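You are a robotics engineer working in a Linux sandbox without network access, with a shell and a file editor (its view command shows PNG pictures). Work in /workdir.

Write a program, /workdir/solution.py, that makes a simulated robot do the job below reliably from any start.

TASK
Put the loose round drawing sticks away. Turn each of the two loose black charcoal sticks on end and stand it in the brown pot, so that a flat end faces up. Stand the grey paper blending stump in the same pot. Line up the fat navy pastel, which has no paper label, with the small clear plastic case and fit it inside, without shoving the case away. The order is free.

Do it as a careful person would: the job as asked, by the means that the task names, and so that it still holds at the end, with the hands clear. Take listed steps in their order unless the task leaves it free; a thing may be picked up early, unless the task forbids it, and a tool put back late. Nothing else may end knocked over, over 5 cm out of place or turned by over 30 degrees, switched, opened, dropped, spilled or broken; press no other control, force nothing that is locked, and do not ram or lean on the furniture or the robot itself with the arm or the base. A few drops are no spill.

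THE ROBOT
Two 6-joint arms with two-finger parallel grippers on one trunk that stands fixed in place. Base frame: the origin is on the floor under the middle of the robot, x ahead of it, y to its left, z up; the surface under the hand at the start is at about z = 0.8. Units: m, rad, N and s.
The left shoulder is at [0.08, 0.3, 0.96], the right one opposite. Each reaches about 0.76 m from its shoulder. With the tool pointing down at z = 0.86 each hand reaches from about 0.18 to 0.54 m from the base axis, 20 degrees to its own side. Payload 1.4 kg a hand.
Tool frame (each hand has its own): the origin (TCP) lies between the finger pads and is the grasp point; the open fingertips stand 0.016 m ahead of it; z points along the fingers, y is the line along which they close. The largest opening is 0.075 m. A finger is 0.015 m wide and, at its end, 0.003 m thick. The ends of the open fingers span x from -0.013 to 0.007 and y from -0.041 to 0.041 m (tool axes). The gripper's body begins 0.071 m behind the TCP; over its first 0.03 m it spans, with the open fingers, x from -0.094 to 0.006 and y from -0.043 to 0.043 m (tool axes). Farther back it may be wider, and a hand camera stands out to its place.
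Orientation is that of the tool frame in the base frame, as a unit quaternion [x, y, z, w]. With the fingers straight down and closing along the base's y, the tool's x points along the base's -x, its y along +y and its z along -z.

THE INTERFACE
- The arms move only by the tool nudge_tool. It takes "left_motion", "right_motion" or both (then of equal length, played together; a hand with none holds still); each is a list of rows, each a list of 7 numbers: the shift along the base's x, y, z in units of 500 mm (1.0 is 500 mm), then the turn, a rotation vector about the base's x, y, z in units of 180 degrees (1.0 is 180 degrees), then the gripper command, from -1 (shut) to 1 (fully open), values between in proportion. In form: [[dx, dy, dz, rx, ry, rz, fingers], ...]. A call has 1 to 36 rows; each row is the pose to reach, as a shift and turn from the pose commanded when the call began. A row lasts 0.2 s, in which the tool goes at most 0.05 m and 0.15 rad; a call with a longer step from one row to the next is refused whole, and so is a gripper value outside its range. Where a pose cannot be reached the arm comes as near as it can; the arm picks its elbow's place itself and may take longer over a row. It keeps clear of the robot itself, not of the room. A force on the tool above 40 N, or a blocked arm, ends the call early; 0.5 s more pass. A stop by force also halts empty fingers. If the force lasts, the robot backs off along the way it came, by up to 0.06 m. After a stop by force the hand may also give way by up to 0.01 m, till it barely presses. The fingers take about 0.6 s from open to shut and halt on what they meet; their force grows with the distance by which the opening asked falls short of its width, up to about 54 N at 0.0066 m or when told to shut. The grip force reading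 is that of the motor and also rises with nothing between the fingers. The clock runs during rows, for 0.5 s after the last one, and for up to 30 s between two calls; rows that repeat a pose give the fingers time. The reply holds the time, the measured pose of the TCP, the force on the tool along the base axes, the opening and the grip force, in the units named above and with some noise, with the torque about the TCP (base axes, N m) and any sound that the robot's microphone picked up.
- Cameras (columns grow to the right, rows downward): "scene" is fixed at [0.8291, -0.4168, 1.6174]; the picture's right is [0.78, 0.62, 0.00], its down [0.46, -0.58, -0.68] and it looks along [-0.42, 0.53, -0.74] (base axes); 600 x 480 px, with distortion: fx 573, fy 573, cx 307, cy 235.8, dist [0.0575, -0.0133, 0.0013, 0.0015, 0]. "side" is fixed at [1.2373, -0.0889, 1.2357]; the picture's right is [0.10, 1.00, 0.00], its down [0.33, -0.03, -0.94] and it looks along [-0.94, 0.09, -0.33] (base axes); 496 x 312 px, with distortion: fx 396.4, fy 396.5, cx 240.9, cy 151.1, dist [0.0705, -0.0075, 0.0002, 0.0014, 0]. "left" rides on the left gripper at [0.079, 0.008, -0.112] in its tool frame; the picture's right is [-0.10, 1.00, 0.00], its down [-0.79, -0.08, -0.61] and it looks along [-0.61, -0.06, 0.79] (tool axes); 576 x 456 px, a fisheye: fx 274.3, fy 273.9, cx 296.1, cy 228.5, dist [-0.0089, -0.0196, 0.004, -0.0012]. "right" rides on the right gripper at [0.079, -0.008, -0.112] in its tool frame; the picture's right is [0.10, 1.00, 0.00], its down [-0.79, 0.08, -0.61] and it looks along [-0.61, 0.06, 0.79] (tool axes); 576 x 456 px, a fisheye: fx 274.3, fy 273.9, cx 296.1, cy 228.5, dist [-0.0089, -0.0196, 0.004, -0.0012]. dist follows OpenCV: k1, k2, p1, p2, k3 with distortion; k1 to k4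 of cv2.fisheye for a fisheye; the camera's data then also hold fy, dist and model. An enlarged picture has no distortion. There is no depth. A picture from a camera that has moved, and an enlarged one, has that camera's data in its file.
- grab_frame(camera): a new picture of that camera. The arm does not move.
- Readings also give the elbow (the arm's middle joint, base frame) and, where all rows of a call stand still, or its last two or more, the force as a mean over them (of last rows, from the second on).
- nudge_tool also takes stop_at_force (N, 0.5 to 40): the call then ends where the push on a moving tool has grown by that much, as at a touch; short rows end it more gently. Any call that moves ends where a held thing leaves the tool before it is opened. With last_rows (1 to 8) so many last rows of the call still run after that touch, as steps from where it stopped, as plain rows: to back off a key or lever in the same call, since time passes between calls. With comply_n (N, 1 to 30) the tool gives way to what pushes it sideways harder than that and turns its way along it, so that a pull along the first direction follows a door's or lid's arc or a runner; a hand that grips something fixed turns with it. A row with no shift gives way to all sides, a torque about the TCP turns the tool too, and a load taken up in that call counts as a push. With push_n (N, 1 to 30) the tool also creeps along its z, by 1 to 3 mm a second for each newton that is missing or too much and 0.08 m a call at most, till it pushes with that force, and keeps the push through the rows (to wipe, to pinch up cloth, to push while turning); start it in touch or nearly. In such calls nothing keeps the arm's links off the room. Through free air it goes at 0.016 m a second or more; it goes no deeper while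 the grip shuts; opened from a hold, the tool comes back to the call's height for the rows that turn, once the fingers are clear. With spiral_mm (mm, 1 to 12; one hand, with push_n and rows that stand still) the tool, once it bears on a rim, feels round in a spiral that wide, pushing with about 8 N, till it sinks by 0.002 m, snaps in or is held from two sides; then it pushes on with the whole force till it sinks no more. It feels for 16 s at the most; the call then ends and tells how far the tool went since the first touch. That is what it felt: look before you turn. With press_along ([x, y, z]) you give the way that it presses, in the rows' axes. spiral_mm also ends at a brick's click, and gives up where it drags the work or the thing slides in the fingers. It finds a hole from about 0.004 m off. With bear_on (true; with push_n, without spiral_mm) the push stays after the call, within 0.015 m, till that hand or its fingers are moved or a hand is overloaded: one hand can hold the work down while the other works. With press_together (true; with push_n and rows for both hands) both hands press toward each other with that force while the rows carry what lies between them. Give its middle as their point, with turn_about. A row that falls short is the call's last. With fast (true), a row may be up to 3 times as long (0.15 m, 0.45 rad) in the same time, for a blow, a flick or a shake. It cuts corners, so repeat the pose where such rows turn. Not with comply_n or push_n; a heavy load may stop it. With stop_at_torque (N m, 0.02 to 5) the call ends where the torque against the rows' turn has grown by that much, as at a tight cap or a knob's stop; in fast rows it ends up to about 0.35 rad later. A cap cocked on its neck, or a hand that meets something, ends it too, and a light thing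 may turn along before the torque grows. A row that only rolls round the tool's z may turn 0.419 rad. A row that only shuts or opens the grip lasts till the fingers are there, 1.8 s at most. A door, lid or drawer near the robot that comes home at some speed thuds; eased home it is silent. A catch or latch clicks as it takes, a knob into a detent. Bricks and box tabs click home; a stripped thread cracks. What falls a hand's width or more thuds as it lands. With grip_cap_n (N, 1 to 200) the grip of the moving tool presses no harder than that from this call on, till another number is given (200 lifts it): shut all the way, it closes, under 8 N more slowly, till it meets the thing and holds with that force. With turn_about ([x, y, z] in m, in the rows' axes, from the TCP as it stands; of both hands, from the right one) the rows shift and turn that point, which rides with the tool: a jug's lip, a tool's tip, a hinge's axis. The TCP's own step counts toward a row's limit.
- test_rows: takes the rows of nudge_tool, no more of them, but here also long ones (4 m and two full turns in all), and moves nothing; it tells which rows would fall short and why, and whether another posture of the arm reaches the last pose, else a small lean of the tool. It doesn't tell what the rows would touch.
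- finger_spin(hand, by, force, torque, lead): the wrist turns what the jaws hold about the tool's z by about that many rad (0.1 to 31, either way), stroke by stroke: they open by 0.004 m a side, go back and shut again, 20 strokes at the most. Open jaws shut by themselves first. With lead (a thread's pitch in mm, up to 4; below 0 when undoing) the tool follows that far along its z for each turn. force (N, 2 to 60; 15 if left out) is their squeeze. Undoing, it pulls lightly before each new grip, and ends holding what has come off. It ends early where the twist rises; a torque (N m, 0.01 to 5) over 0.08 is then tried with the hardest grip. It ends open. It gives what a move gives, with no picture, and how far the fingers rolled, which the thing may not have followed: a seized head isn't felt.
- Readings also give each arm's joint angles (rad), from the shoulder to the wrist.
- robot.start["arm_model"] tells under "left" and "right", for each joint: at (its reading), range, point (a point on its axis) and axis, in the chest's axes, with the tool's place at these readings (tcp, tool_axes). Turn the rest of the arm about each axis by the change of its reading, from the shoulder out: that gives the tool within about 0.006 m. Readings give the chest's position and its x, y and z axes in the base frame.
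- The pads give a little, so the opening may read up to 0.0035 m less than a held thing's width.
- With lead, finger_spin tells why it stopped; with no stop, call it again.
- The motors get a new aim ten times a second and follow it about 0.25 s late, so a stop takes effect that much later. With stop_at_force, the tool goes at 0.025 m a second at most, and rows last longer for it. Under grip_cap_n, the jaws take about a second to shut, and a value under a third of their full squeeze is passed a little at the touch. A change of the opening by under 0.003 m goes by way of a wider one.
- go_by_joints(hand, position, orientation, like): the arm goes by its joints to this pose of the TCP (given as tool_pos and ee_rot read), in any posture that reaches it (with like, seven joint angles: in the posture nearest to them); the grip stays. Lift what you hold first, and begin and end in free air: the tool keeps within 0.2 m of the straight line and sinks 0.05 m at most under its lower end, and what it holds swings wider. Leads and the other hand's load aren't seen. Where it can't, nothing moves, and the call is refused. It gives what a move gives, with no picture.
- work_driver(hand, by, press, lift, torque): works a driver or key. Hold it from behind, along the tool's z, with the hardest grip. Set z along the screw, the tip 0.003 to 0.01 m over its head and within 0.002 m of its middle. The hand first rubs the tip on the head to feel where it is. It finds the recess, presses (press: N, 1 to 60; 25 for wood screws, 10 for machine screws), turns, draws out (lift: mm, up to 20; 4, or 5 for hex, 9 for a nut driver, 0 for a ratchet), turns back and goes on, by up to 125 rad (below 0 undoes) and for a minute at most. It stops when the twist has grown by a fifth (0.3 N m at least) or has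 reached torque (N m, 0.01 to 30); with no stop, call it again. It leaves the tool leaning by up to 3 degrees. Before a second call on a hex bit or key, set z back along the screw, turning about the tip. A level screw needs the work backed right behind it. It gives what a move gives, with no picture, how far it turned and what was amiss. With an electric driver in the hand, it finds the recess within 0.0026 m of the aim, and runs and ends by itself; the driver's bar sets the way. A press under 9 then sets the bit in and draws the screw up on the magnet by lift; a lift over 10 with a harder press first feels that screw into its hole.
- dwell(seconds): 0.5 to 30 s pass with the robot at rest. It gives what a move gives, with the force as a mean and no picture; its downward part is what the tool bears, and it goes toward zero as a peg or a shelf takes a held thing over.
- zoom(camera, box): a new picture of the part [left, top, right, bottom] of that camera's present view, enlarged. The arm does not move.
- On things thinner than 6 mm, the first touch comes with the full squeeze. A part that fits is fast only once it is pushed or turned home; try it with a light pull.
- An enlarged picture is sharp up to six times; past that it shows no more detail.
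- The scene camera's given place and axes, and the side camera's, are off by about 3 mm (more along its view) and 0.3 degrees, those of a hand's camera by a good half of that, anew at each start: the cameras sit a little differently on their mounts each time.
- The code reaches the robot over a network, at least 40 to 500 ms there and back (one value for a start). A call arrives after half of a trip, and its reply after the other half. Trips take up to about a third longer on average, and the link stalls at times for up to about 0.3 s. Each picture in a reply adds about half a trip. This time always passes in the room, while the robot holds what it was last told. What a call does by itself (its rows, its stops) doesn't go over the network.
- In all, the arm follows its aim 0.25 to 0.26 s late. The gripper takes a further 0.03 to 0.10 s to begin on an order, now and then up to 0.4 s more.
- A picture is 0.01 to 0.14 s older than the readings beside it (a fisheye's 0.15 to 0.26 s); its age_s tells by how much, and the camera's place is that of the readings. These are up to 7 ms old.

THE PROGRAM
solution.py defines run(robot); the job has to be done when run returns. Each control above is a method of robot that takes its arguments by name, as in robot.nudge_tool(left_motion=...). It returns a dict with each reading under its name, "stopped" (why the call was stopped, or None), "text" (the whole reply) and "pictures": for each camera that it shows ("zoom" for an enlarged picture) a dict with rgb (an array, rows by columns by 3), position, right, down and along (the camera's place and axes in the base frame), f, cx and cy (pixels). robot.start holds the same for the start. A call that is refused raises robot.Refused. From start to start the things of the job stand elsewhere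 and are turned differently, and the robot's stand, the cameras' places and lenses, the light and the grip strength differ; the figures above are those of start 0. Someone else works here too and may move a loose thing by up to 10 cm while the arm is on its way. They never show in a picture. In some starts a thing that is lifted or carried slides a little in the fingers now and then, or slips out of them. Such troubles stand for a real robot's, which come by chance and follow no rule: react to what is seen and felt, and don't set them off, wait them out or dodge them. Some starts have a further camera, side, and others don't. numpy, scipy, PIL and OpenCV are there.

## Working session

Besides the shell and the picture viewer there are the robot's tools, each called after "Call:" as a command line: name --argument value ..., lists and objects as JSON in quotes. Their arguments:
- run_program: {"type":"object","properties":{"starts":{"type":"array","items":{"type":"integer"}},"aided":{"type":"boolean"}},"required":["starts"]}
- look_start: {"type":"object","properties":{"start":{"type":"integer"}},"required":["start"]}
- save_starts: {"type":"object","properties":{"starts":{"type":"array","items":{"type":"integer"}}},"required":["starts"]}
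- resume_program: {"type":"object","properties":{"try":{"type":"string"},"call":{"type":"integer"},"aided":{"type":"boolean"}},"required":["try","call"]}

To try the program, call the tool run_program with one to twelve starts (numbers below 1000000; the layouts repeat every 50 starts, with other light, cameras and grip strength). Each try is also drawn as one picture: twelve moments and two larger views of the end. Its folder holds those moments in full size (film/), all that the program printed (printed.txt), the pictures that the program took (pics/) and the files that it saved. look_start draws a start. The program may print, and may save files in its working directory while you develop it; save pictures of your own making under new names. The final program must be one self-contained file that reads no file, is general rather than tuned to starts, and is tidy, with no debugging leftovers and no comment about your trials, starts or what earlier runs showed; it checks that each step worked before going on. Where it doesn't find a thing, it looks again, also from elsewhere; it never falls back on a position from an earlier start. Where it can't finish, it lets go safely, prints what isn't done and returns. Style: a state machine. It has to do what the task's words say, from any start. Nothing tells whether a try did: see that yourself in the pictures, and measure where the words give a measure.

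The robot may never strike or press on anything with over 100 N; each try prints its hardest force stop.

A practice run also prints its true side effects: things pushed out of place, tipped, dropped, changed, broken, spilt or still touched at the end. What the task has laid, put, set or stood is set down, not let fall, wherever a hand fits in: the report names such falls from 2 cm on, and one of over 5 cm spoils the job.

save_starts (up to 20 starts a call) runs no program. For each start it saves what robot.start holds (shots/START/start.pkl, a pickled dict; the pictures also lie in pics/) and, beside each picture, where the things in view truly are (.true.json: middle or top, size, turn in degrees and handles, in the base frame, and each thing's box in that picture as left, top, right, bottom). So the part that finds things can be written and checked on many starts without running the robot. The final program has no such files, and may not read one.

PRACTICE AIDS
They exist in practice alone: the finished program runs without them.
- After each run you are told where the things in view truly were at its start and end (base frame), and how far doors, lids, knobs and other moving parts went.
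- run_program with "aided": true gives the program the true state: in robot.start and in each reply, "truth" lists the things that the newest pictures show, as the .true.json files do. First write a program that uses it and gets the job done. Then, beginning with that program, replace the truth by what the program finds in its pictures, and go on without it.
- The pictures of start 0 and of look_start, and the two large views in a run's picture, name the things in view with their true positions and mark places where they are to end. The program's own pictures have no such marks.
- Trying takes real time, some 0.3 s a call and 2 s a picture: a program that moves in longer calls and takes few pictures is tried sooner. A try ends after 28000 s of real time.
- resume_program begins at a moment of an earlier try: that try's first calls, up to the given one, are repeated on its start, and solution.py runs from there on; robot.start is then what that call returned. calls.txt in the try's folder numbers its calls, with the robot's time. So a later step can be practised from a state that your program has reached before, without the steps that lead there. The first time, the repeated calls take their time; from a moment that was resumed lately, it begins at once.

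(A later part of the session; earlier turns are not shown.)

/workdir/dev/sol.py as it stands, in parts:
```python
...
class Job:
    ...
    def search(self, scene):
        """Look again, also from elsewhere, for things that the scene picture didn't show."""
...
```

```bash
cd /workdir/runs && grep -E "^#(1[5-9]|2[01]|9[5-9]|11[5-9]|12[0-3]) " 066_start740/moves.txt | sed 's/T\[[^]]*\]//g' | cut -c1-200; echo; echo "all charcoal closings since two-step:"; for d in $(ls -d 0[456]*); do [ -f $d/moves.txt ] && grep -A1 "fingers #[0-9]* 11 gap" $d/log.txt | grep -v "^--" | grep fingers | sed 's/T\[[^]]*\]//g' | awk -v d=$d '{ if ($3=="11") {a=$5; p=$7} else printf "%s %s->%s  %s->%s\n", d, a,$5,p,$7}'; done > /tmp/cl.txt; wc -l /tmp/cl.txt; awk '{split($2,g,"->"); printf "%.1f\n", g[2]}' /tmp/cl.txt | sort -n | uniq -c | tr '\n' ';'; grep -l "broken" */printed.txt 2>/dev/null; grep -l "heard: crash" */log.txt
```

```text
#15 t29.5 send<go<touch_table l rows9 cmd 1,-6,-54 got 3,-6,-50 at 539,202,817 F [1 1 4]  | el1.19 G0 
#16 t30.5 send<go<rise l rows2 cmd -0,0,-6 got 0,0,-0 at 539,202,817 F [-1  0  6]  | el1.19 G0 
#19 t32.2 send<set_fingers<_set l rows1 cmd 0,0,0 got -6,-0,-0 at 533,202,816 F [2 2 6]  | el1.20 G1 
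#20 t33.2 send<set_fingers<_set l rows1 cmd 0,0,0 got -0,-0,0 at 533,202,817 F [-4  1  6]  | el1.20 G38 
#21 t35.4 send<go<rise l rows8 cmd 2,-0,65 got 4,-2,39 at 536,200,856 F [-1  0 -2]    | el1.08 G38 
#95 t186.8 send<go<touch_table l rows12 cmd -6,3,-50 got -6,2,-45 at 425,32,820 F [-1  2  3]    | el1.05 G0 
#96 t187.8 send<go<rise l rows2 cmd -0,0,-6 got 0,0,-0 at 425,33,820 F [ 3 -2  8]    | el1.06 G0 
#98 t189.4 send<set_fingers<_set l rows1 cmd 0,0,0 got -1,5,-1 at 424,38,819 F [-2  3  6]    | el1.05 G1 
#99 t190.4 send<set_fingers<_set l rows1 cmd 0,0,0 got -0,0,-0 at 423,38,819 F [2 0 6]    | el1.06 G19 
#117 t230.5 send<go<touch_table l rows8 cmd -1,-3,-49 got -0,-3,-44 at 454,74,818 F [ 4 -1  4]    | el1.45 G0 
#118 t231.5 send<go<rise l rows2 cmd -0,0,-6 got -0,-1,-1 at 454,73,818 F [0 2 7]    | el1.45 G0 
#121 t233.5 send<set_fingers<_set l rows1 cmd 0,0,0 got -7,2,-0 at 447,74,817 F [-3  2  7]    | el1.45 G1 
#122 t234.9 send<set_fingers<_set l rows1 cmd 0,0,0 got 6,-4,-0 at 453,71,817 F [ 2 -1  2]    | el1.46 G58 heard: crash
#123 t235.9 send<set_fingers<_set l rows1 cmd 0,0,0 got 11,-3,1 at 464,68,818 F [-1  2  4]    | el1.45 G0 

all charcoal closings since two-step:
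111 /tmp/cl.txt
      2 8.7;     17 8.8;     16 8.9;     43 9.0;     15 9.1;     12 9.2;      4 9.3;      2 9.4;038_start317/log.txt
066_start740/log.txt
```

```bash
cd /workdir/runs && python3 - <<'E'
import glob,re,os
rows=[]
for d in sorted(glob.glob('0[3456]*')):
    if not os.path.exists(d+'/moves.txt') or not os.path.exists(d+'/log.txt'): continue
    mv={int(m.group(1)):l for l in open(d+'/moves.txt') if (m:=re.match(r'#(\d+) ',l))}
    f=[(int(m.group(1)),m.group(2),float(m.group(3))) for l in open(d+'/log.txt') if (m:=re.match(r'\s+fingers #(\d+) (\d+) gap ([\d.]+)',l))]
    for a,b in zip(f,f[1:]):
        if a[1]=='11' and b[1]=='0':
            G=lambda n:(re.search(r' G(\d+)',mv.get(n,'')) or [0,'?'])[1]
            t=lambda n:float(re.search(r' t([\d.]+)',mv[n]).group(1))
            rows.append((d[4:],re.search(r' ([lr]) rows',mv[a[0]]).group(1),a[2],G(a[0]),b[2],G(b[0]),G(b[0]+1),round(t(b[0])-t(a[0]),1)))
print(len(rows))
import collections
print(sorted(collections.Counter(r[5] for r in rows).items(),key=lambda x:int(x[0]) if x[0]!='?' else 0))
for r in rows:
    if r[5]!='?' and int(r[5])>24: print(r)
print([ (r[2],r[5]) for r in rows if r[5]!='?' and int(r[5])<=24][:60])
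E
ls /workdir/dev | tr '\n' ' '; grep -n "fingers\|crash" 038_start317/log.txt | sed 's/T\[[^]]*\]//g' | head
```

```text
112
[('16', 3), ('17', 15), ('18', 16), ('19', 14), ('20', 13), ('21', 7), ('22', 2), ('30', 1), ('31', 1), ('32', 7), ('33', 6), ('34', 10), ('35', 8), ('36', 1), ('37', 1), ('38', 6), ('58', 1)]
('start320', 'l', 11.3, '0', 8.9, '33', '32', 1.3)
('start403', 'r', 11.2, '0', 8.9, '38', '37', 1.1)
('start409', 'r', 11.1, '1', 8.8, '32', '32', 1.0)
('start411', 'l', 11.6, '1', 8.8, '32', '32', 1.0)
('start418', 'l', 11.5, '0', 9.0, '35', '35', 1.2)
('start419', 'l', 11.1, '0', 9.0, '34', '34', 1.0)
('start426', 'l', 11.2, '0', 8.9, '35', '34', 0.8)
('start426', 'r', 11.6, '1', 8.9, '34', '34', 1.0)
('start428', 'r', 11.0, '1', 9.1, '32', '32', 0.9)
('start431', 'l', 11.7, '1', 8.9, '32', '32', 1.1)
('start320', 'l', 11.5, '1', 8.9, '33', '32', 1.3)
('start48', 'l', 11.5, '0', 9.0, '35', '35', 1.3)
('start320', 'l', 11.5, '1', 8.9, '32', '32', 1.3)
('start320', 'l', 11.0, '1', 8.9, '33', '33', 1.3)
('start500', 'l', 11.6, '1', 8.9, '34', '34', 1.0)
('start504', 'l', 11.2, '1', 9.0, '38', '38', 1.3)
('start511', 'l', 11.3, '0', 8.9, '34', '34', 0.8)
('start512', 'l', 10.9, '1', 9.0, '33', '34', 1.3)
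('start519', 'l', 11.7, '1', 9.0, '33', '32', 1.0)
('start534', 'r', 10.9, '1', 8.8, '33', '33', 1.2)
('start320', 'l', 11.5, '1', 8.9, '32', '32', 1.3)
('start409', 'r', 11.3, '1', 8.8, '32', '32', 1.0)
('start500', 'l', 11.8, '2', 8.9, '31', '31', 1.0)
('start500', 'l', 11.0, '1', 8.9, '35', '34', 1.0)
('start614', 'r', 11.4, '1', 8.8, '38', '38', 1.1)
('start614', 'r', 11.6, '2', 8.8, '37', '37', 1.0)
('start625', 'l', 14.3, '3', 8.8, '35', '34', 0.9)
('start625', 'l', 11.4, '1', 8.8, '35', '35', 1.0)
('start1063', 'l', 11.2, '1', 9.0, '34', '34', 0.7)
('start710', 'l', 11.4, '0', 8.8, '38', '37', 1.3)
('start710', 'r', 11.5, '1', 9.0, '36', '36', 1.3)
('start713', 'l', 12.0, '5', 8.9, '34', '33', 1.1)
('start713', 'l', 11.4, '2', 8.9, '34', '34', 1.1)
('start721', 'l', 11.4, '0', 8.8, '35', '35', 1.3)
('start736', 'r', 11.2, '0', 8.8, '38', '38', 1.1)
('start740', 'l', 11.4, '1', 8.7, '38', '38', 1.0)
('start740', 'l', 11.4, '1', 2.7, '58', '0', 1.4)
('start763', 'l', 11.3, '1', 9.0, '34', '33', 1.2)
('start813', 'l', 12.0, '4', 8.8, '30', '29', 1.2)
('start813', 'l', 11.2, '1', 8.8, '34', '34', 1.0)
('start863', 'l', 11.7, '2', 8.8, '35', '35', 1.2)
('start863', 'l', 11.2, '0', 8.8, '34', '36', 1.0)
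[(11.0, '18'), (10.8, '17'), (10.8, '18'), (10.8, '21'), (11.0, '17'), (10.8, '20'), (10.9, '16'), (11.5, '20'), (10.9, '22'), (10.9, '20'), (10.7, '19'), (11.1, '19'), (10.9, '17'), (10.7, '19'), (10.9, '20'), (10.8, '19'), (10.6, '18'), (10.9, '17'), (11.0, '18'), (11.3, '19'), (10.8, '17'), (10.9, '20'), (11.0, '20'), (11.2, '17'), (10.8, '18'), (10.9, '17'), (10.5, '18'), (10.9, '17'), (10.4, '22'), (10.8, '20'), (10.8, '19'), (10.8, '19'), (10.8, '18'), (10.9, '17'), (10.9, '20'), (11.2, '16'), (10.6, '21'), (11.0, '19'), (10.8, '18'), (11.2, '17'), (11.2, '20'), (10.8, '19'), (11.2, '17'), (11.2, '17'), (11.1, '19'), (11.1, '20'), (10.6, '21'), (11.2, '16'), (10.9, '19'), (11.1, '20'), (11.1, '18'), (10.8, '18'), (11.0, '18'), (10.9, '18'), (11.2, '21'), (10.9, '19'), (10.9, '21'), (11.1, '17'), (10.8, '18'), (11.1, '17')]
__pycache__ build.sh c1.py c2.py c3.py c4.py c5.py c6.py cand_061.py e1.py e2.py f1.py f2.py g1.py good_021.py good_061.py h1.py hook.py j1.py j2.py j3.py j4.py k1.py lib.py ls.py m1.png m2.png mont.py n1.py n2.py o1.py o1.txt o2.txt p1.py p2.py q1.py q2.py q3.py q4.py r1.py r2.py s1.py sol.py sol_old.py src_061 src_before_320 stub.py t1.py t2.py t3.py t4.py t5.py v1.py v2.py v3.py v4.py v5.py v6.py w1.py 21:heard: crash
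22:  fingers #19 0 gap 7.1 at 433,4,817  => 
31:  fingers #37 34 gap 34.0 at 770,68,912    =>   
50:  fingers #57 0 gap 8.7 at 527,-11,819  =>   
59:  fingers #72 34 gap 33.8 at 733,44,914    =>   
78:  fingers #93 0 gap 13.1 at 314,104,816  =>   
79:  fingers #94 0 gap 12.9 at 314,104,816  =>   
88:  fingers #115 38 gap 38.0 at 729,43,941    =>   
107:  fingers #135 0 gap 50.8 at 299,-53,825  =>   
126:  fingers #146 63 gap 62.8 at 376,-187,839    =>   
```

```bash
cd /workdir && cat > solution.py <<'E'
def run(robot):
    def f(o,cap,n=1):
        r=robot.nudge_tool(left_motion=[[0,0,0,0,0,0,2*o/75-1]]*n,grip_cap_n=cap)
        return '%.1f/%.0f%s'%(1000*r['left_finger_gap'],r['left_grasp_force'],' CRASH' if 'heard' in r['text'] else '')
    for ask,cap,pre in ((7.5,200,14),(7,200,14),(6.5,200,14),(6,200,14),(6,200,11),(6,200,34),(5.5,200,14),(6,20,14),(6,20,34),(6,30,14)):
        print(ask,cap,pre,[ (f(pre,200),f(ask,cap),f(ask,cap,3))[1:] for _ in range(3)])
E
```

```text
(no output)
```

Call:
resume_program --try "066_start740" --call 121 --aided true

```text
start 740: the program ran to its end; ended at 339 s after 90 calls; force stops 0; side effects: charcoal broken; bit~0/0 is still touched; picture: runs/067_start740/film.png
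truly, at the start (base frame, m): charcoal stick middle [0.54, 0.156, 0.805], turned 93.0 degrees; brush water pot middle [0.785, 0.153, 0.842], turned -88.0 degrees; charcoal stick middle [0.429, 0.03, 0.805], turned -173.0 degrees; paper blending stump middle [0.335, 0.209, 0.807], turned 60.0 degrees; fat pastel middle [0.361, -0.094, 0.811], turned 17.0 degrees; clear case top [0.489, -0.223, 0.804], turned 22.0 degrees; clear pastel case middle [0.489, -0.223, 0.813], turned 22.0 degrees; blue working pastel middle [0.644, 0.299, 0.812], turned -7.0 degrees; square pastel middle [0.61, -0.454, 0.815], turned -90.0 degrees; pastel dish middle [0.65, 0.28, 0.807], turned -94.0 degrees; green working pastel middle [0.644, 0.227, 0.812], turned -7.0 degrees; red working pastel middle [0.656, 0.335, 0.812], turned -1.0 degrees; yellow working pastel middle [0.656, 0.263, 0.812], turned -1.0 degrees; square pastel middle [0.63, -0.5, 0.815], turned -90.0 degrees; square pastel middle [0.61, -0.548, 0.815], turned -89.0 degrees; square pastel middle [0.63, -0.548, 0.814], turned -90.0 degrees
truly, at the end (base frame, m): charcoal stick middle [0.8, 0.165, 0.863], turned 20.0 degrees; brush water pot middle [0.785, 0.153, 0.842], turned -88.0 degrees; charcoal stick middle [7.853, -188.551, -60.004], turned -104.0 degrees; paper blending stump middle [0.772, 0.133, 0.875], turned 42.0 degrees; fat pastel middle [0.361, -0.094, 0.811], turned 17.0 degrees; clear case top [0.489, -0.223, 0.804], turned 22.0 degrees; green working pastel middle [0.644, 0.227, 0.812], turned -7.0 degrees; yellow working pastel middle [0.656, 0.263, 0.812], turned -1.0 degrees; pastel dish middle [0.65, 0.28, 0.807], turned -94.0 degrees; clear pastel case middle [0.489, -0.223, 0.813],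 turned 22.0 degrees; blue working pastel middle [0.644, 0.299, 0.812], turned -7.0 degrees; red working pastel middle [0.656, 0.335, 0.812], turned -1.0 degrees; thick pastel middle [0.775, 0.27, 0.809], turned -70.0 degrees; square pastel middle [0.61, -0.454, 0.815], turned -90.0 degrees; square pastel middle [0.61, -0.501, 0.815], turned -90.0 degrees; big box lid middle [0.744, -0.257, 0.823], turned -90.0 degrees
7.5 200 14 [('8.7/33 CRASH', '8.4/33'), ('8.7/0', '8.4/0'), ('7.2/2', '7.2/2')]
7 200 14 [('7.2/4', '7.2/4'), ('7.2/4', '7.2/5'), ('6.9/6', '6.9/6')]
6.5 200 14 [('6.9/6', '6.9/6'), ('6.9/7', '6.9/6'), ('6.9/7', '6.9/7')]
6 200 14 [('6.9/8', '6.9/8'), ('6.9/7', '6.9/7'), ('6.9/7', '6.9/8')]
6 200 11 [('6.9/7', '6.9/7'), ('6.9/8', '6.9/7'), ('6.9/7', '6.9/8')]
6 200 34 [('6.9/8', '6.9/8'), ('6.9/9', '6.9/9'), ('6.9/9', '6.9/9')]
5.5 200 14 [('6.3/50', '6.3/51'), ('6.3/46', '6.3/47'), ('6.3/46', '6.3/46')]
6 20 14 [('6.3/42', '6.3/42'), ('6.3/48', '6.3/47'), ('6.3/47', '6.3/47')]
6 20 34 [('8.4/0', '6.3/47'), ('8.4/0', '6.3/47'), ('8.1/0', '6.9/10')]
6 30 14 [('11.4/4', '6.3/43'), ('6.3/46', '6.3/46'), ('6.3/43', '6.3/43')]
```

```bash
cd /workdir && cp dev/good_061.py solution.py; cat $(ls -d runs/* | tail -1)/printed.txt
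```

```text
7.5 200 14 [('8.7/33 CRASH', '8.4/33'), ('8.7/0', '8.4/0'), ('7.2/2', '7.2/2')]
7 200 14 [('7.2/4', '7.2/4'), ('7.2/4', '7.2/5'), ('6.9/6', '6.9/6')]
6.5 200 14 [('6.9/6', '6.9/6'), ('6.9/7', '6.9/6'), ('6.9/7', '6.9/7')]
6 200 14 [('6.9/8', '6.9/8'), ('6.9/7', '6.9/7'), ('6.9/7', '6.9/8')]
6 200 11 [('6.9/7', '6.9/7'), ('6.9/8', '6.9/7'), ('6.9/7', '6.9/8')]
6 200 34 [('6.9/8', '6.9/8'), ('6.9/9', '6.9/9'), ('6.9/9', '6.9/9')]
5.5 200 14 [('6.3/50', '6.3/51'), ('6.3/46', '6.3/47'), ('6.3/46', '6.3/46')]
6 20 14 [('6.3/42', '6.3/42'), ('6.3/48', '6.3/47'), ('6.3/47', '6.3/47')]
6 20 34 [('8.4/0', '6.3/47'), ('8.4/0', '6.3/47'), ('8.1/0', '6.9/10')]
6 30 14 [('11.4/4', '6.3/43'), ('6.3/46', '6.3/46'), ('6.3/43', '6.3/43')]
```

```bash
cd /workdir && cat > solution.py <<'E'
def run(robot):
    t=[robot.start['time']]
    def f(o,cap,n=1):
        r=robot.nudge_tool(left_motion=[[0,0,0,0,0,0,2*o/75-1]]*n,grip_cap_n=cap)
        dt=r['time']-t[0]; t[0]=r['time']
        s='%.1f/%.0f(%.1fs)'%(1000*r['left_finger_gap'],r['left_grasp_force'],dt)
        if 'heard' in r['text']: print('CRASH',o,cap,s); raise SystemExit
        return s
    try:
        for pre,caps in ((14,(4,4,12,20)),(14,(7,7,20)),(12,(7,20)),(20,(7,7,20))):
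            print(pre,caps)
            for _ in range(6): print('  ',f(pre,200),*[f(0,c) for c in caps])
    except SystemExit: pass
E
```

```text
(no output)
```

Call:
resume_program --try "066_start740" --call 121 --aided true

```text
start 740: the program ran to its end; ended at 246 s after 12 calls; force stops 0; side effects: charcoal broken; bit~0/0 is still touched; bit~0/5 is still touched; picture: runs/068_start740/film.png
truly, at the start (base frame, m): charcoal stick middle [0.54, 0.156, 0.805], turned 93.0 degrees; brush water pot middle [0.785, 0.153, 0.842], turned -88.0 degrees; charcoal stick middle [0.429, 0.03, 0.805], turned -173.0 degrees; paper blending stump middle [0.335, 0.209, 0.807], turned 60.0 degrees; fat pastel middle [0.361, -0.094, 0.811], turned 17.0 degrees; clear case top [0.489, -0.223, 0.804], turned 22.0 degrees; clear pastel case middle [0.489, -0.223, 0.813], turned 22.0 degrees; blue working pastel middle [0.644, 0.299, 0.812], turned -7.0 degrees; square pastel middle [0.61, -0.454, 0.815], turned -90.0 degrees; pastel dish middle [0.65, 0.28, 0.807], turned -94.0 degrees; green working pastel middle [0.644, 0.227, 0.812], turned -7.0 degrees; red working pastel middle [0.656, 0.335, 0.812], turned -1.0 degrees; yellow working pastel middle [0.656, 0.263, 0.812], turned -1.0 degrees; square pastel middle [0.63, -0.5, 0.815], turned -90.0 degrees; square pastel middle [0.61, -0.548, 0.815], turned -89.0 degrees; square pastel middle [0.63, -0.548, 0.814], turned -90.0 degrees
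truly, at the end (base frame, m): charcoal stick middle [0.8, 0.165, 0.863], turned 20.0 degrees; brush water pot middle [0.785, 0.153, 0.842], turned -88.0 degrees; charcoal stick middle [7.851, -188.55, -60.005], turned -105.0 degrees; paper blending stump middle [0.772, 0.133, 0.875], turned 42.0 degrees; fat pastel middle [0.361, -0.094, 0.811], turned 17.0 degrees; clear case top [0.489, -0.223, 0.804], turned 22.0 degrees; green working pastel middle [0.644, 0.227, 0.812], turned -7.0 degrees; yellow working pastel middle [0.656, 0.263, 0.812], turned -1.0 degrees; pastel dish middle [0.65, 0.28, 0.807], turned -94.0 degrees; clear pastel case middle [0.489, -0.223, 0.813], turned 22.0 degrees; blue working pastel middle [0.644, 0.299, 0.812], turned -7.0 degrees; red working pastel middle [0.656, 0.335, 0.812], turned -1.0 degrees; thick pastel middle [0.775, 0.27, 0.809], turned -70.0 degrees; square pastel middle [0.61, -0.454, 0.815], turned -90.0 degrees; square pastel middle [0.61, -0.501, 0.815], turned -90.0 degrees; square pastel middle [0.63, -0.454, 0.815], turned -89.0 degrees
14 (4, 4, 12, 20)
   14.4/0(1.4s) 9.0/23(1.2s) 9.0/23(0.8s) 9.0/23(0.8s) 9.0/23(0.9s)
   14.1/0(1.0s) 9.0/35(1.4s) 9.0/35(0.8s) 9.0/34(0.8s) 9.0/35(0.9s)
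CRASH 0 4 5.1/10(1.9s)
```

```bash
cd /workdir && cp dev/good_061.py solution.py
```

```text
(no output)
```

```bash
cd /workdir && cat > solution.py <<'E'
import numpy as np
def run(robot):
    t=[robot.start['time']]
    def f(os,cap=200):
        r=robot.nudge_tool(left_motion=[[0,0,0,0,0,0,float(2*o/75-1)] for o in os],grip_cap_n=cap)
        dt=r['time']-t[0]; t[0]=r['time']
        s='%.1f/%.0f(%.1fs)'%(1000*r['left_finger_gap'],r['left_grasp_force'],dt)
        if 'heard' in r['text']: print('CRASH',os[-1],cap,s); raise SystemExit
        return s
    try:
        for pre,end,n in ((14,9,20),(14,8,24),(14,7,28),(14,6.5,30),(14,6.5,15),(14,6.5,8)):
            print(pre,end,n,*[(f([pre]),f(np.linspace(pre,end,n+1)[1:]))[1] for _ in range(5)])
    except SystemExit: pass
E
```

```text
(no output)
```

Call:
resume_program --try "066_start740" --call 121 --aided true

```text
start 740: the program ran to its end; ended at 269 s after 10 calls; force stops 0; side effects: charcoal broken; picture: runs/069_start740/film.png
truly, at the start (base frame, m): charcoal stick middle [0.54, 0.156, 0.805], turned 93.0 degrees; brush water pot middle [0.785, 0.153, 0.842], turned -88.0 degrees; charcoal stick middle [0.429, 0.03, 0.805], turned -173.0 degrees; paper blending stump middle [0.335, 0.209, 0.807], turned 60.0 degrees; fat pastel middle [0.361, -0.094, 0.811], turned 17.0 degrees; clear case top [0.489, -0.223, 0.804], turned 22.0 degrees; clear pastel case middle [0.489, -0.223, 0.813], turned 22.0 degrees; blue working pastel middle [0.644, 0.299, 0.812], turned -7.0 degrees; square pastel middle [0.61, -0.454, 0.815], turned -90.0 degrees; pastel dish middle [0.65, 0.28, 0.807], turned -94.0 degrees; green working pastel middle [0.644, 0.227, 0.812],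 turned -7.0 degrees; red working pastel middle [0.656, 0.335, 0.812], turned -1.0 degrees; yellow working pastel middle [0.656, 0.263, 0.812], turned -1.0 degrees; square pastel middle [0.63, -0.5, 0.815], turned -90.0 degrees; square pastel middle [0.61, -0.548, 0.815], turned -89.0 degrees; square pastel middle [0.63, -0.548, 0.814], turned -90.0 degrees
truly, at the end (base frame, m): charcoal stick middle [0.8, 0.165, 0.863], turned 20.0 degrees; brush water pot middle [0.785, 0.153, 0.842], turned -88.0 degrees; charcoal stick middle [7.85, -188.55, -60.005], turned -104.0 degrees; paper blending stump middle [0.772, 0.133, 0.875], turned 42.0 degrees; fat pastel middle [0.361, -0.094, 0.811], turned 17.0 degrees; clear case top [0.489, -0.223, 0.804], turned 22.0 degrees; green working pastel middle [0.644, 0.227, 0.812], turned -7.0 degrees; yellow working pastel middle [0.656, 0.263, 0.812], turned -1.0 degrees; pastel dish middle [0.65, 0.28, 0.807], turned -94.0 degrees; clear pastel case middle [0.489, -0.223, 0.813], turned 22.0 degrees; blue working pastel middle [0.644, 0.299, 0.812], turned -7.0 degrees; red working pastel middle [0.656, 0.335, 0.812], turned -1.0 degrees; thick pastel middle [0.775, 0.27, 0.809], turned -70.0 degrees; square pastel middle [0.61, -0.454, 0.815], turned -90.0 degrees; square pastel middle [0.61, -0.501, 0.815], turned -90.0 degrees; square pastel middle [0.63, -0.454, 0.815], turned -89.0 degrees
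CRASH 9.0 200 9.9/0(10.1s)
```

```bash
cd /workdir && cp dev/good_061.py solution.py
```

```text
(no output)
```

```bash
cd /workdir/runs && for d in 0[345]*; do n=$(wc -l < $d/solution.py 2>/dev/null); if [ "$n" -lt 200 ]; then echo "=== $d"; cat $d/solution.py | cut -c1-200; echo "--"; cut -c1-260 $d/printed.txt | head -24; fi; done | head -170; grep -E "^#(1[6-9]|20) " 038_start317/moves.txt | sed 's/T\[[^]]*\]//g' | cut -c1-160
```

```text
=== 030_start111
import numpy as np
from scipy.spatial.transform import Rotation
def run(robot):
    name='paper blending stump' if robot.start['left_finger_gap']>0.011 else 'charcoal stick'
    def show(tag,r):
        R=Rotation.from_quat(r['left_ee_rot']).as_matrix(); p=np.array(r['left_tool_pos'])
        t=sorted([q for q in r.get('truth',[]) if q['name']==name],key=lambda q:np.linalg.norm(q['centre']-p))
        print(tag,'t%.1f'%r['time'],'gap%.1f'%(1000*r['left_finger_gap']),'F',r['left_grasp_force'],np.round(1000*(np.array(t[0]['centre'])-p)@R,1) if t else '','short' if 'out of reach' in r['text'] 
        return r['left_finger_gap']>0.005
    show('start',robot.start)
    def go(rows,**k): return robot.nudge_tool(left_motion=[[x/0.5,0,z/0.5,0,0,0,-1] for x,z in rows],**k)
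    show('hard',go([(0,0)]*5,grip_cap_n=200))
    for i in range(4):
        if not show('shake',go([(-0.05,0.02),(-0.05,0.02),(0,0),(0,0)]*4,fast=True)): return
--
start t100.8 gap9.0 F 18.0 [ 36.6 -10.   34.6]  None
hard t102.4 gap7.3 F 48.2 [165.  155.1  62.4]  None
shake t106.2 gap7.3 F 48.4 [157.5 150.   85.9]  None
shake t110.0 gap7.3 F 48.0 [159.  151.5  85.7]  None
shake t113.8 gap7.3 F 48.5 [160.5 156.1  76.5]  None
shake t117.7 gap7.3 F 48.9 [158.8 149.8  82.2]  None
=== 031_start111
def run(robot):
    for cap in range(22,50,2):
        r=robot.nudge_tool(left_motion=[[0,0,0,0,0,0,-1]]*5,grip_cap_n=cap)
        print(cap,'gap%.1f'%(1000*r['left_finger_gap']),'F',r['left_grasp_force'],'heard' in r['text'],end=' | ')
--
22 gap8.8 F 35.1 False | 24 gap8.8 F 35.4 False | 26 gap8.8 F 35.8 False | 28 gap8.8 F 35.9 False | 30 gap8.8 F 35.1 False | 32 gap8.8 F 35.1 False | 34 gap8.8 F 35.6 False | 36 gap8.8 F 35.1 False | 38 gap8.8 F 35.1 False | 40 gap6.1 F 50.7 True | 42 gap6.1 F
=== 033_start233
def run(robot):
    def go(gap,cap,n=1): return robot.nudge_tool(left_motion=[[0,0,0,0,0,0,2*gap/0.075-1]]*n,grip_cap_n=cap)
    for gap,cap in ((0.006,20),(0.0055,20),(0,7),(0,12),(0,16),(0.004,16)):
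        o=[]
        for i in range(6):
            go(0.034-0.0013*i,cap); r=go(gap,cap); o.append('%.1f/%.0f'%(1000*r['left_finger_gap'],r['left_grasp_force']))
        print(gap,cap,*o,'t%.0f'%r['time'])
--
0.006 20 9.2/18 8.8/36 9.2/19 8.8/38 8.8/20 8.8/36 t119
0.0055 20 8.8/31 8.8/36 8.8/20 8.8/35 8.8/20 8.8/35 t139
0 7 8.8/31 9.2/20 8.8/29 9.2/19 4.4/25 4.8/9 t160
0 12 4.4/13 4.4/14 4.4/14 4.1/60 4.4/14 4.4/15 t184
0 16 4.4/20 4.4/19 4.4/19 4.4/21 4.4/20 4.4/18 t206
0.004 16 7.1/0 4.1/60 6.5/0 4.4/14 4.1/52 4.1/59 t228
=== 034_start233
def run(robot):
    def go(gaps,cap,side='left'): return robot.nudge_tool(**{side+'_motion':[[0,0,0,0,0,0,2*g/0.075-1] for g in gaps]},grip_cap_n=cap)
    for side in ('left','right'):
      for gaps,cap in (([0.0075],200),([0.016,0.0115,0.0075,0.0075],200),([0.0075],20),([0.007],200),([0.007],30)):
        o=[]
        for i in range(6 if side=='left' else 3):
            go([0.034-0.0013*i],cap,side); r=go(gaps,cap,side); o.append('%.1f/%.0f'%(1000*r[side+'_finger_gap'],r[side+'_grasp_force']))
        print(side,gaps,cap,*o,'t%.0f'%r['time'])
--
left [0.0075] 200 9.5/10 9.2/14 8.8/36 9.5/10 9.2/14 8.8/34 t111
left [0.016, 0.0115, 0.0075, 0.0075] 200 9.5/9 9.2/15 9.5/9 9.2/14 9.5/9 9.2/14 t129
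left [0.0075] 20 9.2/14 8.8/34 10.9/0 9.5/10 13.3/0 8.8/36 t149
left [0.007] 200 8.8/36 8.8/36 8.8/36 8.8/37 8.8/36 8.8/36 t162
left [0.007] 30 8.8/32 9.2/11 9.2/15 8.8/35 8.8/32 8.8/39 t179
right [0.0075] 200 6.5/0 7.1/0 8.2/0 t186
right [0.016, 0.0115, 0.0075, 0.0075] 200 8.2/0 8.5/0 6.8/0 t195
right [0.0075] 20 9.5/0 7.1/0 10.2/0 t205
right [0.007] 200 6.1/0 6.5/0 6.8/0 t211
right [0.007] 30 9.2/0 6.5/0 6.8/0 t219
=== 035_start233
def run(robot):
    def go(gaps,cap,side='left'): return robot.nudge_tool(**{side+'_motion':[[0,0,0,0,0,0,2*g/75-1] for g in gaps]},grip_cap_n=cap)
    for side in ('left',):
      for gaps,cap in (([16,11.5,6.5,6.5],200),([18,14,10,6.5,6.5],200),([17,13,9.5,6,6],200),([22,18,14,10.5,7,7],200),([16.5,13,9.5,6,6],30),([15,12,9,6,6],200)):
        o=[]
        for i in range(8):
            go([34-1.3*i],cap,side); r=go(gaps,cap,side); o.append('%.1f/%.0f'%(1000*r[side+'_finger_gap'],r[side+'_grasp_force']))
        print(side,gaps,cap,*o,'t%.0f'%r['time'])
--
left [16, 11.5, 6.5, 6.5] 200 9.2/20 9.2/18 9.2/18 9.2/17 9.2/17 9.2/18 9.2/17 9.2/17 t120
left [18, 14, 10, 6.5, 6.5] 200 9.2/18 8.8/29 8.8/30 8.8/30 8.8/31 8.8/30 9.2/17 9.2/16 t145
left [17, 13, 9.5, 6, 6] 200 8.8/39 8.8/25 8.8/30 8.8/30 8.8/31 8.8/31 8.8/31 8.8/30 t184
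left [22, 18, 14, 10.5, 7, 7] 200 8.8/36 8.8/36 8.8/36 9.2/12 9.2/18 9.2/13 9.2/16 9.2/18 t212
left [16.5, 13, 9.5, 6, 6] 30 8.8/28 8.8/30 8.8/31 8.8/33 8.8/30 8.8/32 8.8/32 8.8/32 t242
left [15, 12, 9, 6, 6] 200 8.8/19 8.8/40 8.8/21 8.8/40 9.2/19 8.8/34 9.2/20 8.8/39 t265
=== 036_start233
def run(robot):
    def go(gaps,cap,side='left'): return robot.nudge_tool(**{side+'_motion':[[0,0,0,0,0,0,2*g/75-1] for g in gaps]},grip_cap_n=cap)
    for side in ('left',):
      for gaps,cap in (([16,11.5,6,6],20),([16,16,16,11.5,6,6],20),([16,11.5,6,6],200),([16,12,6.5,6.5],200),([22,17,12,12,6,6],20)):
        o=[]
        for i in range(8):
            go([34-0.7*i],cap,side); r=go(gaps,cap,side); o.append('%.1f/%.0f'%(1000*r[side+'_finger_gap'],r[side+'_grasp_force']))
        print(side,gaps,cap,*o,'t%.0f'%r['time'])
--
left [16, 11.5, 6, 6] 20 9.2/18 8.8/36 8.8/38 8.8/20 8.8/29 8.8/30 8.8/36 8.8/20 t127
left [16, 16, 16, 11.5, 6, 6] 20 8.8/30 8.8/36 8.8/28 8.8/39 8.8/31 8.8/31 8.8/37 9.2/20 t158
left [16, 11.5, 6, 6] 200 8.8/39 9.2/21 8.8/40 9.2/20 8.8/40 9.2/21 8.8/40 8.8/21 t180
left [16, 12, 6.5, 6.5] 200 9.2/18 9.2/17 9.2/17 9.2/17 9.2/18 9.2/17 9.2/17 9.2/18 t201
left [22, 17, 12, 12, 6, 6] 20 8.8/27 8.8/35 8.8/38 8.8/20 8.8/29 8.8/31 8.8/37 9.2/22 t231
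=== 037_start233
def run(robot):
    def go(gaps,cap,side='left'): return robot.nudge_tool(**{side+'_motion':[[0,0,0,0,0,0,2*g/75-1] for g in gaps]},grip_cap_n=cap)
    side='left'
    f=lambda r:'%.1f/%.1f'%(1000*r[side+'_finger_gap'],r[side+'_grasp_force'])
    for cap in (20,20,16):
        o=[]
        for i in range(8):
            go([34-0.7*i],20,side); a=go([16,12,6.5,6.5],200,side); b=go([0],cap); c=go([0,0,0],cap); o.append(f(a)+'>'+f(b)+'>'+f(c))
        print(cap,*o,'t%.0f'%c['time'])
--
20 9.2/20.4>9.2/20.2>8.8/20.9 9.2/17.9>9.2/17.9>9.2/18.2 9.2/17.3>9.2/17.6>9.2/17.6 9.2/17.1>9.2/17.5>9.2/17.2 9.2/17.4>9.2/16.7>9.2/16.8 9.2/17.3>9.2/17.5>9.2/17.2 9.2/17.2>9.2/16.7>9.2/17.0 9.2/17.2>9.2/17.7>9.2/17.7 t137
20 9.2/17.8>9.2/16.9>9.2/16.7 9.2/17.5>9.2/17.4>9.2/17.6 9.2/17.6>9.2/17.8>9.2/17.8 9.2/17.4>9.2/17.0>9.2/17.5 9.2/17.2>9.2/17.1>9.2/17.7 9.2/17.4>9.2/16.9>9.2/18.1 9.2/16.9>9.2/17.5>9.2/17.6 9.2/17.8>9.2/17.2>9.2/18.0 t176
16 9.2/17.2>9.2/17.1>9.2/17.3 9.2/17.3>9.2/18.0>9.2/17.3 9.2/17.4>9.2/17.4>9.2/17.7 9.2/17.7>9.2/17.4>9.2/17.6 9.2/17.9>9.2/17.9>9.2/17.3 9.2/17.4>9.2/17.3>9.2/16.8 9.2/17.7>9.2/17.4>9.2/17.1 8.8/38.0>8.8/37.6>8.8/38.3 t214
=== 039_start317
import numpy as np
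def run(robot):
    side='left'; rng=np.random.default_rng(1)
    def go(gaps,cap): return robot.nudge_tool(**{side+'_motion':[[0,0,0,0,0,0,2*g/75-1] for g in gaps]},grip_cap_n=cap)
    G=lambda r:1000*r[side+'_finger_gap']; F=lambda r:r[side+'_grasp_force']
    f=lambda r:'%.1f/%.0f'%(G(r),F(r))
    def A():
        a=go([10,10],20); b=go([0],20); return [a,b]
    def A2():
        a=go([9,9],20); b=go([0],20); return [a,b]
    def B(): return [go([0],20)]
    def D(): return [go([16,12,6.5,6.5],200)]
    for name,fn,n in (('A',A,25),('A2',A2,25),('B',B,60),('D',D,40)):
        o=[]
        for i in range(n):
            if i or name!='A': go([rng.uniform(31,37)],20)
            rs=fn(); o.append('>'.join(f(r) for r in rs))
            if any('heard' in r['text'] for r in rs): print(name,*o,'BROKE'); return
        print(name,*o)
--
A 10.1/1>9.0/29 9.9/3>9.2/17 9.9/2>9.0/32 9.9/3>9.2/17 10.8/0>9.2/20 11.5/0>8.7/36 10.8/0>9.2/20 9.9/0>9.0/30 10.8/0>9.2/20 11.7/0>8.7/36 11.7/0>6.9/26 BROKE
=== 040_start317
import numpy as np
def run(robot):
    side='left'; rng=np.random.default_rng(1)
    def go(gaps,cap): return robot.nudge_tool(**{side+'_motion':[[0,0,0,0,0,0,2*g/75-1] for g in gaps]},grip_cap_n=cap)
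    G=lambda r:1000*r[side+'_finger_gap']; F=lambda r:r[side+'_grasp_force']
    f=lambda r:'%.0f'%F(r) if F(r)>1 else '(%.1f)'%G(r)
    for gaps,cap,n in (([8,8],20,30),([7.5,7.5],20,30),([7,7],20,30),([6,6],20,30),([0],20,120)):
        o=[]
        for i in range(n):
            go([rng.uniform(31,37)],20)
            r=go(gaps,cap); o.append(f(r))
            if 'heard' in r['text']: print(gaps,cap,*o,'BROKE'); return
        print(gaps,cap,*o)
--
[8, 8] 20 28 33 28 (12.2) BROKE
=== 041_start317
import numpy as np
def run(robot):
    side='left'; rng=np.random.default_rng(1)
    def go(gaps,cap): return robot.nudge_tool(**{side+'_motion':[[0,0,0,0,0,0,2*g/75-1] for g in gaps]},grip_cap_n=cap)
    G=lambda r:1000*r[side+'_finger_gap']; F=lambda r:r[side+'_grasp_force']
    f=lambda r:'%.0f'%F(r) if F(r)>1 else '(%.1f)'%G(r)
    for gaps,cap,n in (([0],20,100),([0],18,40),([0],14,40),([0],10,40)):
        o=[]
        for i in range(n):
            r=go(gaps,cap); o.append(f(r))
            if 'heard' in r['text']: print(gaps,cap,*o,'BROKE'); return
            r=go([rng.uniform(31,37)],20)
            if 'heard' in r['text']: print(gaps,cap,*o,'BROKE opening'); return
        print(gaps,cap,*o)
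--
[0] 20 28 32 34 26 34 17 BROKE
=== 042_start233
import numpy as np
def run(robot):
    side='left'; rng=np.random.default_rng(1)
    def go(gaps,cap): return robot.nudge_tool(**{side+'_motion':[[0,0,0,0,0,0,2*g/75-1] for g in gaps]},grip_cap_n=cap)
    G=lambda r:1000*r[side+'_finger_gap']; F=lambda r:r[side+'_grasp_force']
#18 t32.8 send<meet<grip l rows4 cmd 0,0,0 got 5,-4,-0 at 433,4,819 F [-3  2  3]  | el1.07 G28 heard: crash
#19 t33.6 send<set_fingers<_set l rows1 cmd 0,0,0 got -0,0,0 at 433,4,820 F [-2  2  3]  | el1.07 G29 
#20 t35.9 send<go l rows8 cmd 2,-1,65 got -10,4,41 at 423,8,860 F [ 2  0 -2]    | el0.93 G29 
```

```bash
cd /workdir/runs && for d in 04[2-9]* 05[0-3]*; do n=$(wc -l < $d/solution.py 2>/dev/null); if [ "$n" -lt 200 ]; then echo "=== $d"; tail -n +7 $d/solution.py | cut -c1-200; echo "--"; cut -c1-700 $d/printed.txt | head -12; fi; done | head -130
```

```text
=== 042_start233
    T=[([a,a],c) for c in (20,200,5) for a in (10,9.5,9)]+[([14,a,a],c) for c in (20,200) for a in (9.5,9)]+[([0],2),([0],5)]
    for gaps,cap in T:
        o=[]
        for i in range(14):
            go([rng.uniform(31,37)],20)
            r=go(gaps,cap); o.append(f(r))
            if 'heard' in r['text']: print(gaps,cap,*o,'BROKE'); return
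        print(gaps,cap,*o,'t%.0f'%r['time'])
--
[10, 10] 20 15 (10.9) (10.9) (9.9) (11.9) (10.2) (12.2) (15.3) (10.5) (10.2) (11.2) (10.2) (12.2) (11.2) t151
[9.5, 9.5] 20 (11.2) (9.9) (10.9) 4 (11.9) (11.9) (11.9) (11.9) (9.9) 1 (9.9) (10.9) 2 (10.5) t202
[9, 9] 20 (10.5) (9.9) (10.2) (11.2) 32 (11.9) 6 4 (10.9) (10.5) 4 (10.5) (10.5) (11.6) t256
[10, 10] 200 2 2 1 (9.9) (9.9) (9.9) (9.9) (9.9) (9.9) (9.9) (9.9) (9.9) (9.9) (9.9) t288
[9.5, 9.5] 200 (9.9) (9.9) (9.9) (9.9) (9.9) (9.9) (9.9) (9.9) 6 3 2 (9.9) (9.9) (9.9) t339
[9, 9] 200 5 BROKE
=== 043_start317
        r=go([0,0],cap); print(cap,'%.1f/%.0f'%(G(r),F(r)),np.round(r[side+'_ft_force']),end='; ')
        if 'heard' in r['text']: print('BROKE'); print(r['text'][:1500]); return
--
20 9.0/28 [0. 2. 3.]; 24 9.0/28 [1. 2. 4.]; 28 9.0/29 [2. 1. 4.]; 32 9.0/28 [2. 0. 3.]; 36 6.9/52 [1. 0. 3.]; BROKE
time: 37.6
left_tool_pos: [0.4321, 0.0045, 0.8191]
left_ee_rot: [-0.405, 0.905, -0.068, -0.113]
left_ft_force: [1.2, 0.2, 3.0]
left_mean force: [2.24, 0.15, 4.26]
left_torque: [0.04, 0.02, 0.01]
left_finger_gap: 0.0069
left_grasp_force: 51.6
left_joint angles: [0.492, 0.988, 0.0, 1.073, 1.108, 1.307, 1.332]
left_elbow: [0.2718, 0.186, 1.1051]
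right_tool_pos: [0.2208, -0.4701, 0.9501]
=== 044_start233
        r=go([0,0],cap); print(cap,'%.1f/%.0f'%(G(r),F(r)),np.round(r[side+'_ft_force']),end='; ')
        if 'heard' in r['text']: print('BROKE'); print(r['text'][:1500]); return
--
20 8.8/38 [-0.  3.  5.]; 24 8.8/38 [-1.  3.  5.]; 28 8.8/38 [-1.  3.  6.]; 32 8.8/39 [-1.  2.  6.]; 36 8.8/38 [-1.  2.  6.]; 40 8.8/39 [-2.  2.  6.]; 44 8.8/43 [-2.  3.  7.]; 48 8.8/44 [-1.  3.  6.]; 52 8.8/43 [-2.  3.  6.]; 56 8.8/43 [-2.  3.  6.]; 60 8.8/43 [-1.  2.  6.]; 200 8.8/43 [-1.  3.  6.]; 
=== 045_start317
    ramp=lambda a,b,s:[*np.arange(a,b,-s),b,b]
    for name,gaps,dz,n in (('to14',ramp(20,14,0.5),0,4),('to14 moving',ramp(20,14,0.5),0.0002,4),('to12',ramp(20,12,0.5),0,4),('to10',ramp(16,10,0.5),0,8),('to9',ramp(16,9,0.5),0,12),('to8',ramp(16,8,
        o=[]
        for i in range(n):
            a=go([rng.uniform(31,37)],20)
            r=go(gaps,200,dz); o.append(f(r))
            if 'heard' in r['text']: print(name,*o,'BROKE'); return
        print(name,len(gaps),'rows',*o,'dt%.1f'%(r['time']-a['time']))
--
to14 14 rows (14.0) (14.3) (13.8) (14.5) dt3.9
to14 moving 14 rows (13.8) (14.5) (13.6) (14.5) dt4.0
to12 18 rows (12.0) (11.5) (12.2) (11.5) dt5.1
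to10 14 rows 2 3 (10.8) (10.6) 2 2 (10.1) 1 dt4.4
to9 (9.9) BROKE
=== 046_start317
    for gaps,cap,n in (([0],20,16),([0],7,8),([12,12],20,8),([14,14],200,6),([13,13],200,8),([12,12],200,8),([10.5,10.5],200,8)):
        o=[]
        for i in range(n):
            go([rng.uniform(35,41)],20); r=go(gaps,cap); o.append(f(r))
        print('stump',gaps,cap,*o,'dt%.1f'%r['dt'])
    for gaps,cap,n in (([20],20,6),([20],200,6),([9],20,6),([9],200,6),([0],20,4),([0],7,3),([0],200,3)):
        o=[]
        for i in range(n):
            go([rng.uniform(35,41)],20,'right'); r=go(gaps,cap,'right'); o.append(f(r,'right')+'@%.1f'%r['dt'])
        print('empty',gaps,cap,*o)
--
stump [0] 20 13.3/17 13.1/17 13.3/17 13.3/16 13.3/17 13.3/15 13.3/16 13.3/16 13.3/17 13.1/18 13.3/16 13.1/18 13.3/16 13.3/16 13.1/17 13.3/18 dt2.7
stump [0] 7 13.3/11 13.3/12 13.3/10 13.6/7 13.6/7 13.1/25 13.3/11 13.6/9 dt2.7
stump [12, 12] 20 13.1/16 13.3/15 13.3/16 13.3/11 13.3/14 13.3/15 13.3/16 13.3/11 dt2.3
stump [14, 14] 200 14.5/1 14.5/1 14.5/1 14.5/0 14.5/1 14.5/0 dt1.3
stump [13, 13] 200 13.6/6 13.6/5 13.6/6 13.6/6 13.6/6 13.6/6 13.6/6 13.6/6 dt1.3
stump [12, 12] 200 13.3/11 13.1/15 13.1/15 13.1/15 13.1/15 13.1/15 13.1/16 13.1/15 dt1.4
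stump [10.5, 10.5] 200 13.1/26 13.1/28 13.1/27 13.1/27 13.1/27 13.1/26 13.1/28 13.1/26 dt1.4
empty [20] 20 20.9/0@1.7 20.9/0@1.8 20.0/0@1.9 22.3/0@1.6 19.8/0@1.7 21.2/0@1.9
empty [20] 200 20.2/0@1.1 20.2/0@1.1 20.2/0@1.1 20.2/0@1.2 20.2/0@1.1 20.2/0@1.1
empty [9] 20 10.1/0@3.1 9.2/0@2.3 8.5/0@2.5 10.8/0@2.6 10.6/0@2.7 10.6/0@2.6
empty [9] 200 9.2/0@1.1 8.5/0@1.1 8.7/0@1.0 9.4/0@1.1 8.7/0@1.1 9.7/0@1.1
empty [0] 20 0.0/46@3.0 0.0/0@2.7 0.0/18@2.9 0.0/1@2.8
=== 047_start317
        o=[]
        for i in range(5):
            go([rng.uniform(35,41)],200); o.append(f(go([a],200)))
        print(a,*o,'| then',*[f(robot.dwell(seconds=0.5+0.013*k)) for k in range(6)])
    go([35],200)
    for a in (20,12,9,6):
        go([35],200); print('cap20',a,f(go([a],20)),'| then',*[f(robot.dwell(seconds=0.5+0.013*k)) for k in range(6)])
--
25 24.6 24.6 24.6 24.6 24.6 | then 24.6 24.6 24.6 24.6 24.6 24.6
18 17.7 17.7 17.7 17.7 17.7 | then 17.7 17.7 17.7 17.7 17.7 17.7
15 14.7 14.7 14.7 14.7 14.7 | then 14.7 14.7 14.7 14.7 14.7 14.7
14 13.8 13.8 13.8 13.8 13.8 | then 13.8 13.8 13.8 13.8 13.8 13.8
13 12.6 12.6 12.6 12.6 12.6 | then 12.6 12.6 12.6 12.6 12.6 12.6
12 11.7 11.7 11.7 11.7 11.7 | then 11.7 11.7 11.7 11.7 11.7 11.7
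11 10.8 10.8 10.8 10.8 10.8 | then 10.8 10.8 10.8 10.8 10.8 10.8
10 9.4 10.3 10.3 10.3 10.3 | then 10.3 10.3 10.3 10.3 10.3 10.3
9 8.7 9.4 9.2 8.0 8.3 | then 8.3 8.3 8.3 8.3 8.3 8.3
8 8.5 9.0 7.6 7.4 9.0 | then 9.0 9.0 9.0 9.0 9.0 9.0
6 5.7 5.5 5.1 6.2 6.2 | then 6.2 6.2 6.2 6.2 6.2 6.2
4 4.6 3.0 4.1 4.1 4.4 | then 4.4 4.4 4.4 4.4 4.4 4.4
=== 048_start317
        o=[]
        for i in range(7):
            go([rng.uniform(35,41)],200); o.append(f(go([a],200)))
        print('stump',a,*o)
    s='right'
    for start,a in ((38,9),(14,9),(14,7),(12,8),(11,7.5),(11,7),(3,7),(3,12)):
        o=[]
        for i in range(7):
            go([20],200); go([start],200); o.append(f(go([a],200)))
        print('empty',start,a,*o)
--
stump 11 13.1/22 13.1/25 13.1/25 13.1/26 13.1/26 13.1/23 13.1/25
stump 10.5 13.1/26 13.1/26 13.1/28 13.1/27 13.1/26 13.1/26 13.1/29
stump 10 12.9/36 12.9/38 12.9/38 12.9/37 12.9/38 12.9/37 12.9/35
stump 9.5 12.9/40 12.9/39 12.9/38 12.9/39 12.9/40 13.1/38 12.9/40
stump 9 12.9/36 12.9/36 12.9/37 12.9/42 12.9/36 12.9/37 12.9/36
stump 8 12.6/60 12.9/60 12.9/60 12.9/60 12.6/60 12.6/60 12.6/60
stump 7 12.6/60 12.9/60 12.9/60 12.9/60 12.9/60 12.9/61 12.9/60
stump 0 12.6/60 12.6/60 12.9/60 12.9/60 12.9/60 12.9/60 12.9/60
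empty 38 9 9.4 9.2 8.3 8.3 8.7 9.4 8.7
empty 14 9 9.4 9.0 9.9 9.7 9.4 9.0 9.9
empty 14 7 7.8 7.8 7.6 7.4 6.9 7.6 7.1
empty 12 8 8.3 8.3 8.5 7.4 8.3 8.3 8.5
=== 049_start233
    for a,b,cap in ((11,7.5,200),(11,7,200),(11,6.5,200),(11,6,200),(11.5,8,200),(12.5,7.5,200),(12.5,6.5,200),(10.6,7.4,200),(11,0,20),(10.6,0,20),(11,0,10),(11,7,20)):
        o=[];g=set()
        for i in range(14):
            go([rng.uniform(16,20)],200); g.add(f(go([a],200)))
            r=go([b],cap); o.append(f(r))
            if 'heard' in r['text']: print(a,b,cap,*o,'BROKE'); return
        print(a,b,cap,*g,':',*o)
--
```

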